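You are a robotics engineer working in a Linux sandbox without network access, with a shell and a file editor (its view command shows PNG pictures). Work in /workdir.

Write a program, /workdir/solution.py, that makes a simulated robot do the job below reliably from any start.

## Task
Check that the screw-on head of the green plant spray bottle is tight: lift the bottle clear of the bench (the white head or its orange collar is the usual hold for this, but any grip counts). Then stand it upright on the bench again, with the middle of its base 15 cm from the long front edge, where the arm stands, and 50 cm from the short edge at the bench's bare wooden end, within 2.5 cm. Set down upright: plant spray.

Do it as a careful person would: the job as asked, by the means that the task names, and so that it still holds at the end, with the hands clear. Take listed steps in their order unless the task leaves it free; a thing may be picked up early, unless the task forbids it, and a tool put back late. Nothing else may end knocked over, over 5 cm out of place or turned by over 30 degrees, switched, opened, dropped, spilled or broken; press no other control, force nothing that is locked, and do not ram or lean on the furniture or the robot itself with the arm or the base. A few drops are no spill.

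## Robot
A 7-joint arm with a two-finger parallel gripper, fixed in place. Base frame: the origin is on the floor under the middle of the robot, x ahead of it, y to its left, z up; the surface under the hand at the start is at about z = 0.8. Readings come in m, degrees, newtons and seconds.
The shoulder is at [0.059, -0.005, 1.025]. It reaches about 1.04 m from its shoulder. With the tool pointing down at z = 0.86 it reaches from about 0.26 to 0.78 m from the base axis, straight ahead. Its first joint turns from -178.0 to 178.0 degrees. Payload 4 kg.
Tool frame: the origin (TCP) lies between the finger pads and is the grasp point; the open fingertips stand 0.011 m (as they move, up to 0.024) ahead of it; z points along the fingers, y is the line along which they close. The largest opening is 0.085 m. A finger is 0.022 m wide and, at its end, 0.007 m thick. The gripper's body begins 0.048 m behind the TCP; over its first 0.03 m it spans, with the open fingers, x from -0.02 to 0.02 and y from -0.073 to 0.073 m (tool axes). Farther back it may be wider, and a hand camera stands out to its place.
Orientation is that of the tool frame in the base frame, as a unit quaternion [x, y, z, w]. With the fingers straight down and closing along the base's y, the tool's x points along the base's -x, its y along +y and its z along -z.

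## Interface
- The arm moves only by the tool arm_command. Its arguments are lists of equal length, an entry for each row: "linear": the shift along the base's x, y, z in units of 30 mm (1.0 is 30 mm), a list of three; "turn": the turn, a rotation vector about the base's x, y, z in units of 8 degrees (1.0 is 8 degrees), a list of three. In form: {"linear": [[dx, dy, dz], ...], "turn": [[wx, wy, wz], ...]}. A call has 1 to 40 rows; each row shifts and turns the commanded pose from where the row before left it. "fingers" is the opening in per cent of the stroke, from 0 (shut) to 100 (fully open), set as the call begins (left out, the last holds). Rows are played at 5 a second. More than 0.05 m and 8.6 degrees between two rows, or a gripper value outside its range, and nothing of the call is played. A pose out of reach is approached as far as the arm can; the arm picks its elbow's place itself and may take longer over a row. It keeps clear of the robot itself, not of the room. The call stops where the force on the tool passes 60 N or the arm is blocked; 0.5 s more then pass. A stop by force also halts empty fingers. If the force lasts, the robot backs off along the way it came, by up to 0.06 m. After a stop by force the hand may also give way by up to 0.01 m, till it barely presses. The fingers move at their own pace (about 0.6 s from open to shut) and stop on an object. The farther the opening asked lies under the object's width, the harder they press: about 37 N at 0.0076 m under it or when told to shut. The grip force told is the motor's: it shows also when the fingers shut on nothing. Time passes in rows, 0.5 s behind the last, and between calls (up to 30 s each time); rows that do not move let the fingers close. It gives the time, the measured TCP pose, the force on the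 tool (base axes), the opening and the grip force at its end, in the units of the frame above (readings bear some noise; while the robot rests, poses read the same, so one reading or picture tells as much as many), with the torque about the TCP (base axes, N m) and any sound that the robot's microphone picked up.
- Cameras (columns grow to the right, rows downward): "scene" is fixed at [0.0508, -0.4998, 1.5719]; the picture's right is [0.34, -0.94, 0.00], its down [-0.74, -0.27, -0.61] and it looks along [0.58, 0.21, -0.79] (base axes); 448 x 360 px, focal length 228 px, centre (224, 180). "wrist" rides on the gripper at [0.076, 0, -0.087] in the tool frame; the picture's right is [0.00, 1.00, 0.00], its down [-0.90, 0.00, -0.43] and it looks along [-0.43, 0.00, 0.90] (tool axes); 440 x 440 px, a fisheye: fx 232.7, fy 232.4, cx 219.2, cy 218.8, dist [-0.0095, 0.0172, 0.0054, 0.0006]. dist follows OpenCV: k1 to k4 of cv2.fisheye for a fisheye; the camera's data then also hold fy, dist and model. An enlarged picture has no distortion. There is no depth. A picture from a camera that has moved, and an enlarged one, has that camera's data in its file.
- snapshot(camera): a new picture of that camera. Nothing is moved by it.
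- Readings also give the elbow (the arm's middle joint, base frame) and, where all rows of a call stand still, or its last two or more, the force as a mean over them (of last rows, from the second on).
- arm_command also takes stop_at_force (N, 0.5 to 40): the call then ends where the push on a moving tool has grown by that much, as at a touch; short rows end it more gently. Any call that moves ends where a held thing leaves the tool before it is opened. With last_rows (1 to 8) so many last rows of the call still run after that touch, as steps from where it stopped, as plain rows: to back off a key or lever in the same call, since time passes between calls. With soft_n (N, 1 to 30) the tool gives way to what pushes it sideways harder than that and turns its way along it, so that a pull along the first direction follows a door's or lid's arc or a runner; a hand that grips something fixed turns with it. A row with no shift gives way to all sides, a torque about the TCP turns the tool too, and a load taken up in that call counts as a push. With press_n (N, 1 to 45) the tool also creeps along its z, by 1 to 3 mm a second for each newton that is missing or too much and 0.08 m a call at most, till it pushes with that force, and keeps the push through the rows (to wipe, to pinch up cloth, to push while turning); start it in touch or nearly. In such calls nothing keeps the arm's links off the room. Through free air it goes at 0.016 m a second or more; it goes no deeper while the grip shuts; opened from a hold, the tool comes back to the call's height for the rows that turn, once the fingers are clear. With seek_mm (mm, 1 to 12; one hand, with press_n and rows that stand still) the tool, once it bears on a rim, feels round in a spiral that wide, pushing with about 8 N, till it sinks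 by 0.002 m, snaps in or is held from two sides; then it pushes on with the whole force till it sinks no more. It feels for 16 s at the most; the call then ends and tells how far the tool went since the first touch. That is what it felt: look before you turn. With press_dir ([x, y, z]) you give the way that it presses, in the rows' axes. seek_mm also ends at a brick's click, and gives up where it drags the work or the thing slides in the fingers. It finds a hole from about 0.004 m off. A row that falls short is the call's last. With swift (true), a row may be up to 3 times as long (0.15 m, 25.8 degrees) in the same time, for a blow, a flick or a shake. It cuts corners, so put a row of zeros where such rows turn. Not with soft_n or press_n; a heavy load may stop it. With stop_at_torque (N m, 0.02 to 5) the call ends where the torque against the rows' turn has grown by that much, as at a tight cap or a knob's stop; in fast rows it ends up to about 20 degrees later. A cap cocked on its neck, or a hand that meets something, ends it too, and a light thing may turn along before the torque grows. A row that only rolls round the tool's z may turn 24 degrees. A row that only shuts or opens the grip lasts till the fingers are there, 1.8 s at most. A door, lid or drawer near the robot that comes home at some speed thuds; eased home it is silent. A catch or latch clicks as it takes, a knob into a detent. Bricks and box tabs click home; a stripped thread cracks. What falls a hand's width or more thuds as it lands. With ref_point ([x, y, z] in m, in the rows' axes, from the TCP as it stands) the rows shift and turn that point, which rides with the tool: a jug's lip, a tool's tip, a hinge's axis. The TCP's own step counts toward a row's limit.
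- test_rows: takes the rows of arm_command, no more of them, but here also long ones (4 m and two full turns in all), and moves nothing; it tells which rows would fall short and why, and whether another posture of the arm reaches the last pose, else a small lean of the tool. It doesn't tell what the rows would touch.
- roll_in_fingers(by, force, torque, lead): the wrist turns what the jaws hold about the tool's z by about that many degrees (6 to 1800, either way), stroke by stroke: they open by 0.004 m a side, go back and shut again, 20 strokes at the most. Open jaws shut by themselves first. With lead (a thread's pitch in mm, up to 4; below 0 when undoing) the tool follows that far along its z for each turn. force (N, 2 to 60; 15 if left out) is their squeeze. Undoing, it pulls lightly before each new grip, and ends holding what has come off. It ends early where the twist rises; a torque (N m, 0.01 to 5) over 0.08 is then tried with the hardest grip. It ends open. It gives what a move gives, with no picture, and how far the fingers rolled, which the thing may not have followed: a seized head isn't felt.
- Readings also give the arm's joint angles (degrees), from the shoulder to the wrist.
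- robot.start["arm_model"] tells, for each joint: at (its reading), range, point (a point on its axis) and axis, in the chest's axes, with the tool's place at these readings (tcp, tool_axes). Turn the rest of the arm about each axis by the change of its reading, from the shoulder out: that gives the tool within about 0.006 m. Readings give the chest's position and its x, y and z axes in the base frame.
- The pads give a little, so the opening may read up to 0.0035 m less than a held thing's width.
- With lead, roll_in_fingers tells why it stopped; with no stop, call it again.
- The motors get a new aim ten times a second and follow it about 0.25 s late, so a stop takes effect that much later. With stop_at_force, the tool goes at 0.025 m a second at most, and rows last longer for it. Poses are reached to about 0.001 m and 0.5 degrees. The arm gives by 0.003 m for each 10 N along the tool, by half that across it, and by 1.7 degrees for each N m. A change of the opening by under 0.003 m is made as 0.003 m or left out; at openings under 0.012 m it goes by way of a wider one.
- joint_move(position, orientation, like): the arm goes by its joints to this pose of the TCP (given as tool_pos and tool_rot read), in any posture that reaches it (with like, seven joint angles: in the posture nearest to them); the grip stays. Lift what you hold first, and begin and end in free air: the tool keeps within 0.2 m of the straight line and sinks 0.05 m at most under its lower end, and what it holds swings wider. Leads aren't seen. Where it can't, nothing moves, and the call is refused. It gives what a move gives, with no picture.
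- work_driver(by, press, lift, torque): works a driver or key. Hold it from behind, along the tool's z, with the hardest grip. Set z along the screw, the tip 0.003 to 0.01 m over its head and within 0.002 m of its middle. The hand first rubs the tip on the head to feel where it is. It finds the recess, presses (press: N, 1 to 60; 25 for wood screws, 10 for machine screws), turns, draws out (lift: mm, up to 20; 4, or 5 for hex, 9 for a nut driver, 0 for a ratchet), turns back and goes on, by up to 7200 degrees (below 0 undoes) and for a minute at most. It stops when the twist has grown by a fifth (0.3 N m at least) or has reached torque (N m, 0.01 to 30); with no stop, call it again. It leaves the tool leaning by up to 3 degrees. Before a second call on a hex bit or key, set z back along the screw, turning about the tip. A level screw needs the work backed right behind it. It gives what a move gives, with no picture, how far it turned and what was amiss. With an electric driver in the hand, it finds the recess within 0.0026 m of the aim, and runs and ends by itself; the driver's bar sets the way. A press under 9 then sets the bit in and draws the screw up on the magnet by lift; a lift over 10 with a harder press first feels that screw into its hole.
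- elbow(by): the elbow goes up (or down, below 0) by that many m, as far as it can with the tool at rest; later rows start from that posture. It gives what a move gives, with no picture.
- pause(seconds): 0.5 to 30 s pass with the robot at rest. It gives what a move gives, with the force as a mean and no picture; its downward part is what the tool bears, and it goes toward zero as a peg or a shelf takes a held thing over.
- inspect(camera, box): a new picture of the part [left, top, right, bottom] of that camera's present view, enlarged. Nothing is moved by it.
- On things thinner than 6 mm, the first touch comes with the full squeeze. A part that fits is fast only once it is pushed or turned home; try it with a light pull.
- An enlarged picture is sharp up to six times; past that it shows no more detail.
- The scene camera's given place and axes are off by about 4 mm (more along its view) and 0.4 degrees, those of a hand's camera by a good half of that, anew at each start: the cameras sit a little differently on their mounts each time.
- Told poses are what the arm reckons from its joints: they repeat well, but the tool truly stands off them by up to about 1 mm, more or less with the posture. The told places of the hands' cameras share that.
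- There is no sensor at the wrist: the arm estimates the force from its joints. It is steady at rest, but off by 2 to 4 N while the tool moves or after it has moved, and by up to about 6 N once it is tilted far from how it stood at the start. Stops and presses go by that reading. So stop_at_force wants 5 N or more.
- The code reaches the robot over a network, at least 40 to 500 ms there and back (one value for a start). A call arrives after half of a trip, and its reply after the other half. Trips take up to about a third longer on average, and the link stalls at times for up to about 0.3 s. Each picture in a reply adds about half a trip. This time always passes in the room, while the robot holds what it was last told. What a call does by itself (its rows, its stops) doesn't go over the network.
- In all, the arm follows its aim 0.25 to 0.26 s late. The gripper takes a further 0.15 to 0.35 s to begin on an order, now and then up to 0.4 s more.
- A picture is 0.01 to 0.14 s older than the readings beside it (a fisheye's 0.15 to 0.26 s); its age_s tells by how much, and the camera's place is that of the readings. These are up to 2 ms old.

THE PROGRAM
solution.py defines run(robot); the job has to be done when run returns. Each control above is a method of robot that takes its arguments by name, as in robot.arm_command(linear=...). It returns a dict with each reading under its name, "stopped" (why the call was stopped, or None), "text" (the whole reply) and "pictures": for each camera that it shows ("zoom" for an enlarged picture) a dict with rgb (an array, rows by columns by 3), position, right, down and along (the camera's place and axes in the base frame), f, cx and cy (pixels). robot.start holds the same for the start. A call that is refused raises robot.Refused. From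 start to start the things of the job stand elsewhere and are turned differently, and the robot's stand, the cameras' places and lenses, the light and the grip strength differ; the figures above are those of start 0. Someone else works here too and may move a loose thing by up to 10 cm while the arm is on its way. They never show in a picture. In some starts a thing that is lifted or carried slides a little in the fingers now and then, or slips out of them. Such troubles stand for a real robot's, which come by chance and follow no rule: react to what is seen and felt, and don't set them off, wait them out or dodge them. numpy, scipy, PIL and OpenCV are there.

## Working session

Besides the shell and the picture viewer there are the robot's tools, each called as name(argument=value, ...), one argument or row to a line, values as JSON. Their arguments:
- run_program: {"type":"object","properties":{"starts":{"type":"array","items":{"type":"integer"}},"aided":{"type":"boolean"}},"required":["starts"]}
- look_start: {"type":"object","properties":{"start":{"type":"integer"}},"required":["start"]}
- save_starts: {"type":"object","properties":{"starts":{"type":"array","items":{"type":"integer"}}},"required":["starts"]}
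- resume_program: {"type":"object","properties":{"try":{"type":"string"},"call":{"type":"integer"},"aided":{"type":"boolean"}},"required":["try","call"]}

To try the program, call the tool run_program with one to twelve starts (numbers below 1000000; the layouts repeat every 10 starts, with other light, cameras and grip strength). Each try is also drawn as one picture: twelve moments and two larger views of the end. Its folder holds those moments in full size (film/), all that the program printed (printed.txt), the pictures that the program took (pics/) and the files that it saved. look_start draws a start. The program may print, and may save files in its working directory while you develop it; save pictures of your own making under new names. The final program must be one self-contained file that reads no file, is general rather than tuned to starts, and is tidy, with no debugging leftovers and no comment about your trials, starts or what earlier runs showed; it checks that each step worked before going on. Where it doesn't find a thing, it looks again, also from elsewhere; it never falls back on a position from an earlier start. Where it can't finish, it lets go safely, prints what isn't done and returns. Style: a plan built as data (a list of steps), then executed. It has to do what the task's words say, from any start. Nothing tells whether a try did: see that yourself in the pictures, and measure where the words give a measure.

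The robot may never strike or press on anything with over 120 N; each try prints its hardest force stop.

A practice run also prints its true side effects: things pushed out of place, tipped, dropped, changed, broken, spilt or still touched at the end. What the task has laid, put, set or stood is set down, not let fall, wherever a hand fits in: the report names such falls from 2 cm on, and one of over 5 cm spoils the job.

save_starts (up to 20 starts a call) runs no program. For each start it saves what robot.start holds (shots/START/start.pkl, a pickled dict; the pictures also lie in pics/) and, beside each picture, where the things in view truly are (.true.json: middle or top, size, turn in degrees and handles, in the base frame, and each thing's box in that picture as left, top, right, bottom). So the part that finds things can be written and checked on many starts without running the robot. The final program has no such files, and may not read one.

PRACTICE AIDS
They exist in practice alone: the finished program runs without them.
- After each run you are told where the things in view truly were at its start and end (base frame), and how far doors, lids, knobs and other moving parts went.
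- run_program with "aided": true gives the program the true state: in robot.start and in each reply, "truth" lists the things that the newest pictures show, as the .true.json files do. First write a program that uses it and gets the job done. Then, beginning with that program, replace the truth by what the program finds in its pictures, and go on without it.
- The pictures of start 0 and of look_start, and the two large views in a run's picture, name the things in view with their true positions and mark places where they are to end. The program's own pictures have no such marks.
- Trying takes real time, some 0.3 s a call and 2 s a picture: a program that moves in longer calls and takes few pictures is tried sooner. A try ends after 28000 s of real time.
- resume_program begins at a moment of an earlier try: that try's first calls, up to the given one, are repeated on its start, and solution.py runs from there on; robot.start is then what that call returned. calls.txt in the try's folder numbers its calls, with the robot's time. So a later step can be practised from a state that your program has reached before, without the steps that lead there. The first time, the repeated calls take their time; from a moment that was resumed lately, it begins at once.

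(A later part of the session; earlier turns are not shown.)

View /workdir/runs/006_start0/film.png

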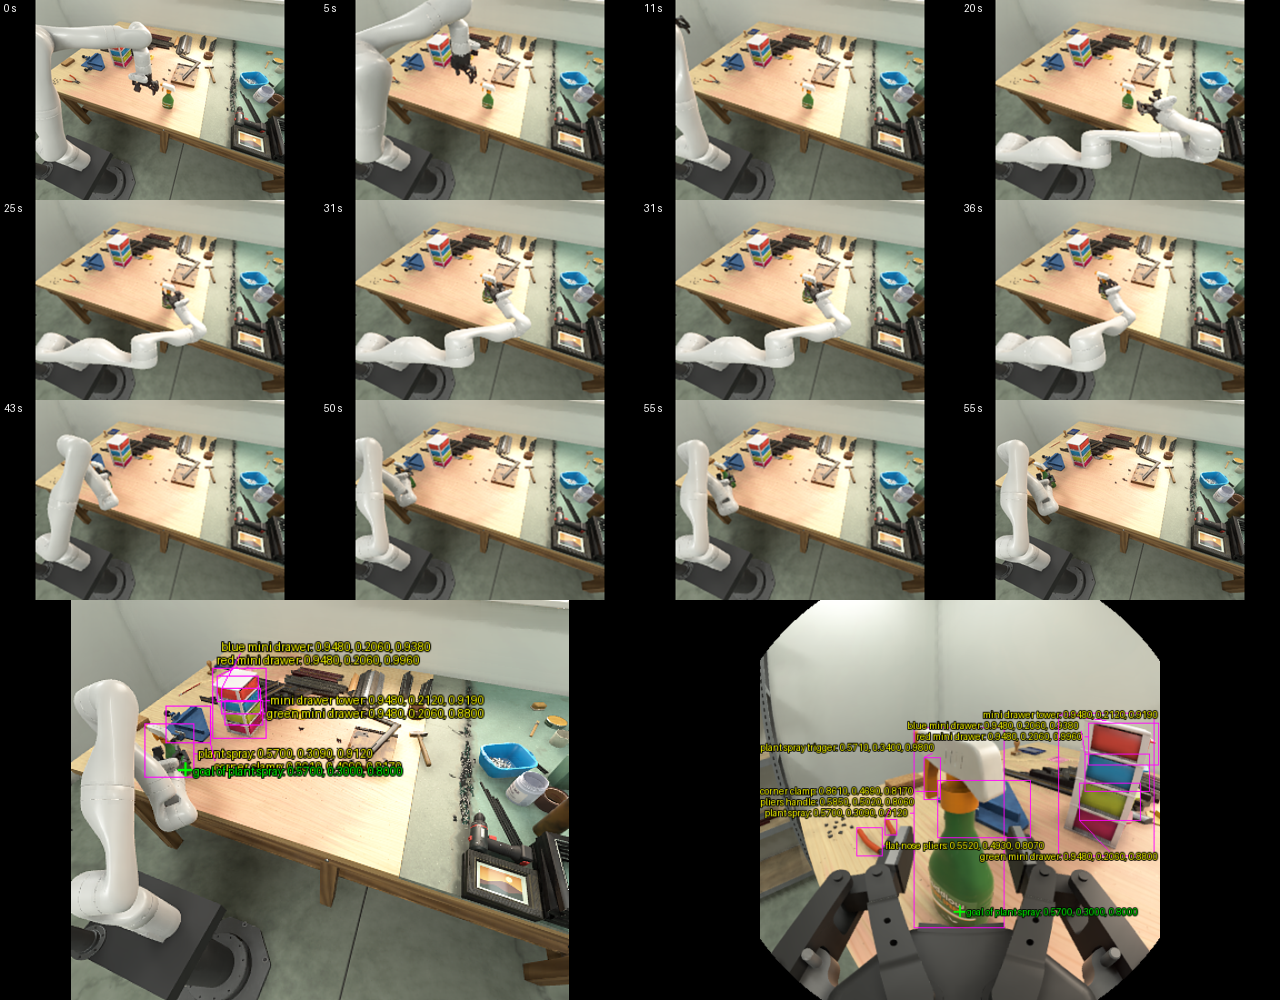

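```bash
cd /workdir; head -24 runs/006_start0/printed.txt | cut -c1-260; head -24 runs/006_start2/printed.txt | cut -c1-260; cat > dev/sheet.py <<'EOF'
import sys,pickle,cv2,numpy as np
L=pickle.load(open(sys.argv[1]+'/log.pkl','rb'))
ims=[]
for e in L:
    im=cv2.resize(e['pic']['rgb'][:,:,::-1].copy(),(380,380)); cv2.putText(im,e['tag'],(5,20),0,0.6,(0,0,255),2); ims.append(im)
while len(ims)%5: ims.append(ims[0]*0)
cv2.imwrite('/workdir/mine/sheet.png',np.vstack([np.hstack(ims[i:i+5]) for i in range(0,len(ims),5)]))
EOF
python3 dev/sheet.py runs/006_start6
```

```text
go [ 0.474 -0.266  1.15 ] 1.6 [0.4735, -0.2661, 1.1502] F [-2.5, -1.6, 1.0] [-1.8, -1.36, 1.24] T [0.31, -0.25, 0.0] w 0.0851 0.1 q [-16.9, 26.7, 31.4, 55.1, -13.9, 101.2, -137.3] None []
roll 5.2 [0.4736, -0.2658, 1.1493] F [-1.7, -0.5, 0.7] [-1.15, -0.5, 0.77] T [0.16, -0.17, 0.09] w 0.0851 0.0 q [-50.0, 29.4, -35.8, 53.2, 17.0, 101.8, 1.3] None []
go [ 0.45 -0.1   1.27] 7.4 [0.45, -0.0997, 1.2707] F [-0.7, -1.0, 2.1] [-0.67, -0.62, 1.31] T [0.31, 0.09, 0.08] w 0.0851 0.1 q [-67.7, -5.1, -38.6, 75.3, -16.1, 83.4, 26.8] None []
   look centre ([0.586, -0.362, 0.912], -90.0, 0, [0.8, 1.025]) -0.0
go [0.5  0.38 1.25] 11.5 [0.5008, 0.3801, 1.2488] F [-0.5, -1.5, 1.2] [0.13, -0.68, 0.62] T [0.23, 0.08, 0.0] w 0.0851 0.1 q [8.6, 29.1, -62.0, 49.5, 28.3, 85.2, -0.5] None []
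   look corner ([0.586, -0.362, 0.912], -90.0, 0, [0.8, 1.025]) None
go [ 0.45 -0.1   1.27] 15.5 [0.4505, -0.1007, 1.2701] F [1.0, -2.1, 0.0] [0.24, -1.97, 0.55] T [0.3, 0.23, 0.15] w 0.0851 0.0 q [-74.4, -5.1, -44.0, 75.0, -17.2, 83.9, 27.8] None []
   look centre2 ([0.586, -0.362, 0.912], -90.0, 0, [0.8, 1.025]) -0.0
go [ 0.445 -0.511  1.08 ] 19.6 [0.4438, -0.4911, 1.0888] F [-0.5, 1.1, 2.2] None T [-0.16, 0.27, -0.08] w 0.0604 0.1 q [-77.1, 70.6, -29.2, 9.9, -37.2, 117.1, 90.8] None ['out of reach, approached as far as the arm can']
   look back0.2 ([0.586, -0.362, 0.912], -90.0, 0, [0.8, 1.025]) -0.0
go [ 0.501 -0.455  0.965] 21.9 [0.5015, -0.4545, 0.9651] F [0.5, -1.5, 1.7] [0.16, -1.05, 1.21] T [0.08, 0.07, 0.37] w 0.0601 0.1 q [-79.0, 85.6, -37.0, 28.8, -45.5, 105.2, 108.9] None []
   look back0.12 ([0.586, -0.362, 0.912], -90.0, 0, [0.8, 1.025]) -0.0
go [ 0.544 -0.412  0.965] 23.5 [0.5428, -0.413, 0.9649] F [-0.2, -0.7, 2.8] [-0.27, -0.35, 2.2] T [-0.25, 0.27, 0.15] w 0.0604 0.0 q [-77.8, 81.6, -37.6, 41.1, -45.7, 96.1, 114.2] None []
   look back0.06 ([0.586, -0.362, 0.912], -90.0, 0, [0.8, 1.025]) -0.0
go [ 0.586 -0.37   0.965] 25.3 [0.5865, -0.3697, 0.965] F [1.2, -0.6, 1.0] [0.93, -0.48, 0.93] T [0.09, 0.17, 0.32] w 0.0604 0.1 q [-75.3, 79.4, -38.9, 49.5, -47.1, 88.0, 117.9] None []
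   look back0 ([0.586, -0.362, 0.912], -90.0, 0, [0.8, 1.025]) -0.0
close 28.0 [0.5862, -0.37, 0.9651] F [0.4, 0.1, 0.9] [0.59, -0.19, 0.9] T [0.03, 0.19, 0.2] w 0.0323 37.0 q [-75.4, 79.5, -38.9, 49.5, -47.2, 88.1, 117.7] None []
   look closed ([0.588, -0.36, 0.913], -93.0, 1, [0.8, 1.025]) -0.0
lift [ 0.586 -0.37   1.035] 30.6 [0.5863, -0.3701, 1.0346] F [0.7, -1.4, -4.1] [0.39, -1.61, -4.45] T [0.01, 0.14, 0.41] w 0.0323 36.4 q [-76.0, 73.4, -40.4, 50.5, -48.7, 88.4, 112.4] None []
   look lifted ([0.588, -0.36, 0.982], -93.0, 1, [0.869, 1.095]) -0.0
pause 32.5 [0.5863, -0.3701, 1.0345] F [0.7, -1.6, -4.2] [0.82, -1.53, -4.28] T [0.01, 0.13, 0.44] w 0.0323 36.6 q [-76.0, 73.4, -40.4, 50.5, -48.7, 88.4, 112.4] None []
   look lifted2 ([0.588, -0.36, 0.982], -93.0, 1, [0.869, 1.095]) -0.0
carry [ 0.582 -0.202  1.005] 35.5 [0.5819, -0.2025, 1.0054] F [0.6, -1.3, -4.6] [0.53, -0.79, -4.54] T [-0.01, 0.21, 0.43] w 0.0323 37.1 q [-79.1, 65.3, -44.8, 90.0, -55.5, 65.5, 135.0] None []
   look carry ([0.583, -0.193, 0.953], -92.0, 1, [0.84, 1.066]) -0.0
go [ 0.434 -0.15   1.15 ] 1.4 [0.4344, -0.1498, 1.1503] F [-3.6, 2.5, 1.0] [-3.16, 1.77, 0.92] T [-0.46, -0.47, 0.09] w 0.0851 0.0 q [0.9, 12.8, 30.9, 74.1, -6.5, 94.8, -151.4] None []
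roll 4.7 [0.435, -0.1498, 1.1503] F [-1.8, 1.3, 1.1] [-1.51, 1.48, 0.89] T [-0.44, -0.25, 0.02] w 0.0851 0.0 q [-63.7, 23.5, -67.8, 71.9, 22.1, 98.0, -19.1] None []
go [ 0.45 -0.1   1.27] 6.8 [0.4492, -0.0997, 1.2696] F [-1.8, 0.5, 1.5] [-1.59, 0.33, 0.95] T [-0.17, -0.33, -0.01] w 0.0851 0.1 q [-111.9, 14.5, -112.4, 75.0, 12.4, 82.2, 3.4] None []
   look centre ([0.468, -0.087, 0.912], -90.0, 0, [0.8, 1.025]) -0.0
go [0.5  0.38 1.25] 10.7 [0.5002, 0.3809, 1.2499] F [-1.3, 1.0, 0.1] [-1.4, 0.14, 0.96] T [-0.51, -0.35, -0.01] w 0.0851 0.1 q [-120.0, -26.3, -123.7, 49.1, -40.6, 91.1, 34.8] None []
   look corner ([0.468, -0.087, 0.912], -90.0, 0, [0.8, 1.025]) None
go [ 0.45 -0.1   1.27] 14.6 [0.4494, -0.1009, 1.2696] F [-0.6, 3.0, 2.0] [-0.84, 2.15, 1.77] T [-0.45, 0.05, -0.19] w 0.0851 0.0 q [-109.9, 15.7, -112.3, 74.9, 14.1, 82.5, 2.2] None []
   look centre2 ([0.468, -0.087, 0.912], -90.0, 0, [0.8, 1.025]) -0.0
go [ 0.327 -0.236  1.08 ] 17.2 [0.3261, -0.2359, 1.0801] F [-0.5, 0.8, 0.9] [-1.11, 0.62, 0.74] T [-0.4, -0.11, -0.03] w 0.0605 0.0 q [-116.5, 86.4, -119.1, 99.4, 28.2, 77.2, 50.8] None []
   look back0.2 ([0.468, -0.087, 0.912], -90.0, 0, [0.8, 1.025]) -0.0
go [ 0.383 -0.18   0.965] 19.3 [0.3832, -0.1798, 0.9656] F [-1.5, 1.4, 0.4] [-1.17, 1.89, 0.56] T [-0.29, -0.16, -0.32] w 0.0605 0.2 q [-116.5, 114.7, -102.7, 111.5, 32.8, 58.5, 66.3] None []
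   look back0.12 ([0.468, -0.087, 0.912], -90.0, 0, [0.8, 1.025]) -0.0
go [ 0.426 -0.137  0.965] 20.8 [0.4253, -0.1373, 0.965] F [-0.9, 2.4, -0.4] [-0.91, 1.79, 0.28] T [-0.24, -0.38, -0.43] w 0.0598 0.1 q [-111.1, 112.2, -97.6, 116.2, 33.3, 46.3, 67.5] None []
   look back0.06 ([0.468, -0.087, 0.912], -90.0, 0, [0.8, 1.025]) -0.0
go [ 0.468 -0.095  0.965] 22.2 [0.4682, -0.0954, 0.9653] F [-0.2, -0.1, 0.0] [0.05, 0.49, 0.11] T [-0.4, -0.29, 0.02] w 0.0598 0.1 q [-103.7, 110.6, -94.8, 119.6, 37.0, 34.7, 65.1] None []
   look back0 ([0.468, -0.087, 0.912], -90.0, 0, [0.8, 1.025]) -0.0
close 24.5 [0.4684, -0.0955, 0.9644] F [-0.7, 2.8, 0.2] [-0.63, 1.75, 0.21] T [-0.33, -0.27, -0.23] w 0.0325 32.3 q [-103.9, 110.6, -94.5, 119.8, 37.1, 34.3, 65.0] None []
   look closed ([0.469, -0.087, 0.913], -92.0, 0, [0.8, 1.025]) -0.0
lift [ 0.468 -0.095  1.035] 27.2 [0.4687, -0.0946, 1.0349] F [-1.1, 1.6, -6.3] [-1.09, 1.65, -6.07] T [-0.24, -0.22, -0.29] w 0.0325 33.3 q [-102.0, 102.0, -101.2, 120.9, 31.9, 31.6, 59.0] None []
   look lifted ([0.469, -0.086, 0.983], -92.0, 0, [0.87, 1.096]) -0.0
pause 28.9 [0.4687, -0.0947, 1.0349] F [-1.2, 1.6, -6.2] [-1.18, 1.59, -6.29] T [-0.25, -0.21, -0.29] w 0.0325 33.0 q [-102.0, 102.0, -101.2, 120.9, 31.9, 31.6, 59.0] None []
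   look lifted2 ([0.469, -0.086, 0.983], -92.0, 0, [0.87, 1.096]) -0.0
carry [ 0.494 -0.009  1.005] 30.9 [0.4932, -0.0087, 1.0053] F [-0.9, -0.9, -2.7] [-0.71, -0.11, -3.19] T [-0.43, 0.06, 0.14] w 0.0325 33.0 q [-93.2, 98.2, -89.5, 130.7, 38.9, 9.1, 57.3] None []
   look carry ([0.494, 0.0, 0.954], -92.0, 0, [0.841, 1.066]) -0.0
```

View /workdir/mine/sheet.png

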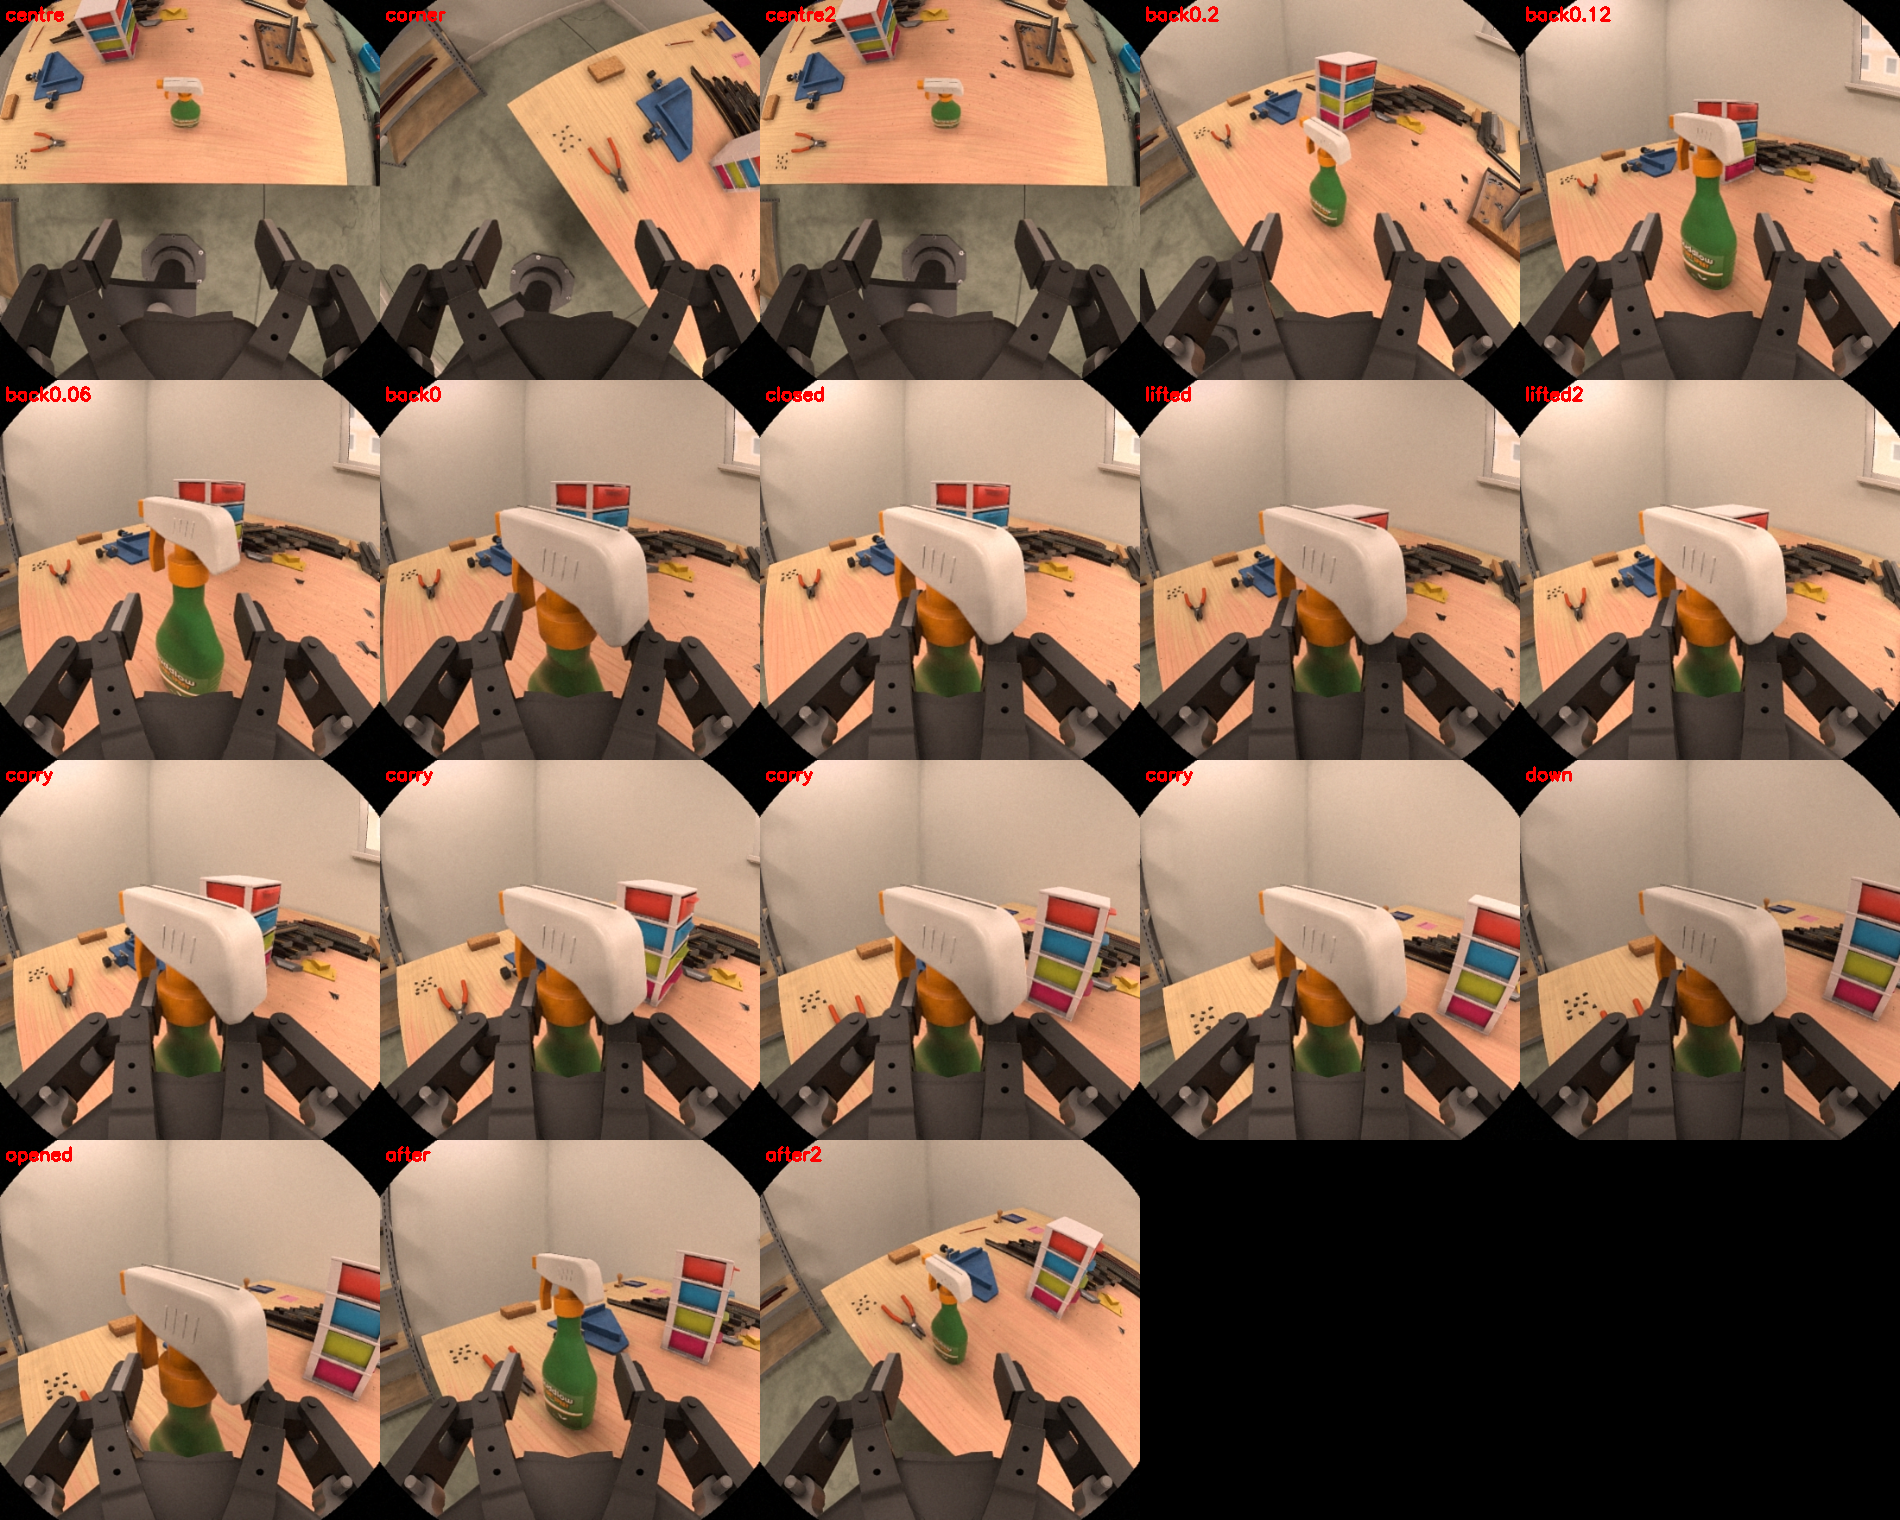

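```bash
cd /workdir; cat > dev/aided2.py <<'EOF'
import numpy as np, pickle, time
from scipy.spatial.transform import Rotation as Rot

def tool(az,pitch):
    return Rot.from_euler('ZYZ',[az,180-pitch,180],degrees=True)

def posture(p,R,sign):
    S=np.array([0.06,0,1.025]);L1,L2,L3=0.4208,0.3143,0.3095
    w=np.array(p)-L3*R.apply([0,0,1])-S; d=np.linalg.norm(w)
    ac=lambda c:np.degrees(np.arccos(np.clip(c,-1,1)))
    q1=np.degrees(np.arctan2(w[1],w[0])); q4=180-ac((L1*L1+L2*L2-d*d)/(2*L1*L2)); q2=ac(w[2]/d)-ac((L1*L1+d*d-L2*L2)/(2*L1*d))
    a,b,c=(Rot.from_euler('ZY',[q1,q2+q4],degrees=True).inv()*R*Rot.from_euler('Z',180,degrees=True)).as_euler('ZYZ',degrees=True)
    if sign<0: a,b,c=a+180,-b,c+180
    wr=lambda x:(x+180)%360-180
    return [q1,q2,0,q4,wr(-a),b,wr(-c)]

def run(robot):
    st={'r':robot.start}
    log=[]; out=open('out.txt','w')
    def pr(*a): print(*a,file=out,flush=True)
    def show(tag,r):
        pr(tag,r.get('time_s'),r.get('tool_pos'),'F',r.get('mean force') or r.get('wrist_force'),'w',r.get('width'),r.get('gripper_force'),'q',np.round(r.get('joint angles')).astype(int).tolist(),'ez',r['elbow'][2],r['stopped'],{k:r[k] for k in r if k not in robot.start and k not in('mean force',"joints allow a turn about the tool's z of")})
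    def go(p,R,step=0.035,tag='go',**kw):
        r=st['r']
        d=np.array(p)-r['tool_pos']; w=(R*Rot.from_quat(r['tool_rot']).inv()).as_rotvec(degrees=True)
        n=int(min(38,max(1,np.ceil(np.linalg.norm(d)/step),np.ceil(np.linalg.norm(w)/7.5))))
        r=robot.arm_command(linear=[list(d/n/0.03)]*n+[[0,0,0]]*2,turn=[list(w/n/8)]*n+[[0,0,0]]*2,**kw)
        st['r']=r; show(f'{tag} {np.round(p,3)}',r)
        return r
    def jm(p,R,sign):
        q=posture(p,R,sign)
        st['r']=robot.joint_move(position=list(p),orientation=list(R.as_quat()),like=q); show(f'jm {np.round(p,3)} {np.round(q)}',st['r'])
    def look(tag,cam='wrist',box=None):
        z=robot.snapshot(camera=cam) if box is None else robot.inspect(camera=cam,box=box)
        th={t['name']:t for t in z['truth']}
        log.append(dict(tag=tag,pic=list(z['pictures'].values())[0],truth=th,state={k:v for k,v in st['r'].items() if k!='pictures'}))
        b=th.get('plant spray')
        pr('   look',tag,b and (b['centre'],b['yaw'],b['tilt'],b['foot_top_z']),th.get('plant spray trigger',{}).get('now'))
        if b: st['b']=b
        if 'bench front' in th: st['bench']=th['bench front']
        return th
    def axis():
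        b=st['b'];y=np.radians(b['yaw']+180)
        return np.array(b['centre'][:2])-0.008*np.array([np.cos(y),np.sin(y)]),b['yaw']+180
    for t in robot.start['truth']:
        if t['name']=='plant spray': st['b']=t
        if t['name']=='bench front': st['bench']=t
    try:
        p=np.array(robot.start['tool_pos']); R0=Rot.from_quat(robot.start['tool_rot'])
        p2=p.copy(); p2[2]=1.16
        go(p2,R0)
        jm([0.5,0.38,1.25],tool(55,28),1); look('corner')
        jm([0.45,-0.1,1.27],tool(0,28),1); look('centre')
        top=st['bench']['top']; goal=np.array([top[0]+0.025,top[1]+0.54])
        c,yaw=axis()
        alpha=45 if c[0]<0.6 else (90 if c[0]<0.66 else 65)
        op=70 if alpha<50 else 52
        pr('alpha',alpha)
        az=yaw-alpha; a=np.array([np.cos(np.radians(az)),np.sin(np.radians(az))])
        jm(np.r_[c-0.10*a,1.15],tool(az,75),-1); look('hover')
        for back,z,pitch in [(0.10,0.965,90),(0.05,0.965,90),(0.008,0.965,90)]:
            for k in range(3):
                c,yaw=axis(); az=yaw-alpha; a=np.array([np.cos(np.radians(az)),np.sin(np.radians(az))])
                go(np.r_[c-back*a,z],tool(az,pitch),fingers=op); look(f'back{back}')
                if np.linalg.norm(axis()[0]-c)<0.003: break
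                pr('MOVED',axis()[0]-c)
                go(np.r_[c-0.1*a,1.1],tool(az,pitch)); c,yaw=axis(); go(np.r_[c-0.1*a,1.1],tool(az,pitch)); go(np.r_[c-0.1*a,z],tool(az,pitch))
        R=tool(az,90); c=c-back*a
        st['r']=robot.arm_command(linear=[[0,0,0]]*6,turn=[[0,0,0]]*6,fingers=0); show('close',st['r']); look('closed')
        go(np.r_[c,z+0.07],R,step=0.01,tag='lift'); look('lifted')
        st['r']=robot.pause(seconds=1); show('pause',st['r'])
        az2=65; a=np.array([np.cos(np.radians(az2)),np.sin(np.radians(az2))]); goal=goal-back*a
        for i in range(1,4):
            R=tool(az+(az2-az)*min(1,i/2),90)
            go(np.r_[c+(goal-c)*i/3,z+0.04],R,step=0.02,tag='carry'); look('carry')
            if st['r']['stopped']: look('lost','scene')
        go(np.r_[goal,z-0.005],R,step=0.003,stop_at_force=7,tag='down'); look('down')
        st['r']=robot.arm_command(linear=[[0,0,0]]*6,turn=[[0,0,0]]*6,fingers=op); show('open',st['r'])
        go(np.r_[goal-0.10*a,z],R,step=0.02); look('after')
    finally:
        pickle.dump(log,open('log.pkl','wb'))
EOF
cp dev/aided2.py solution.py
```

```text
(no output)
```

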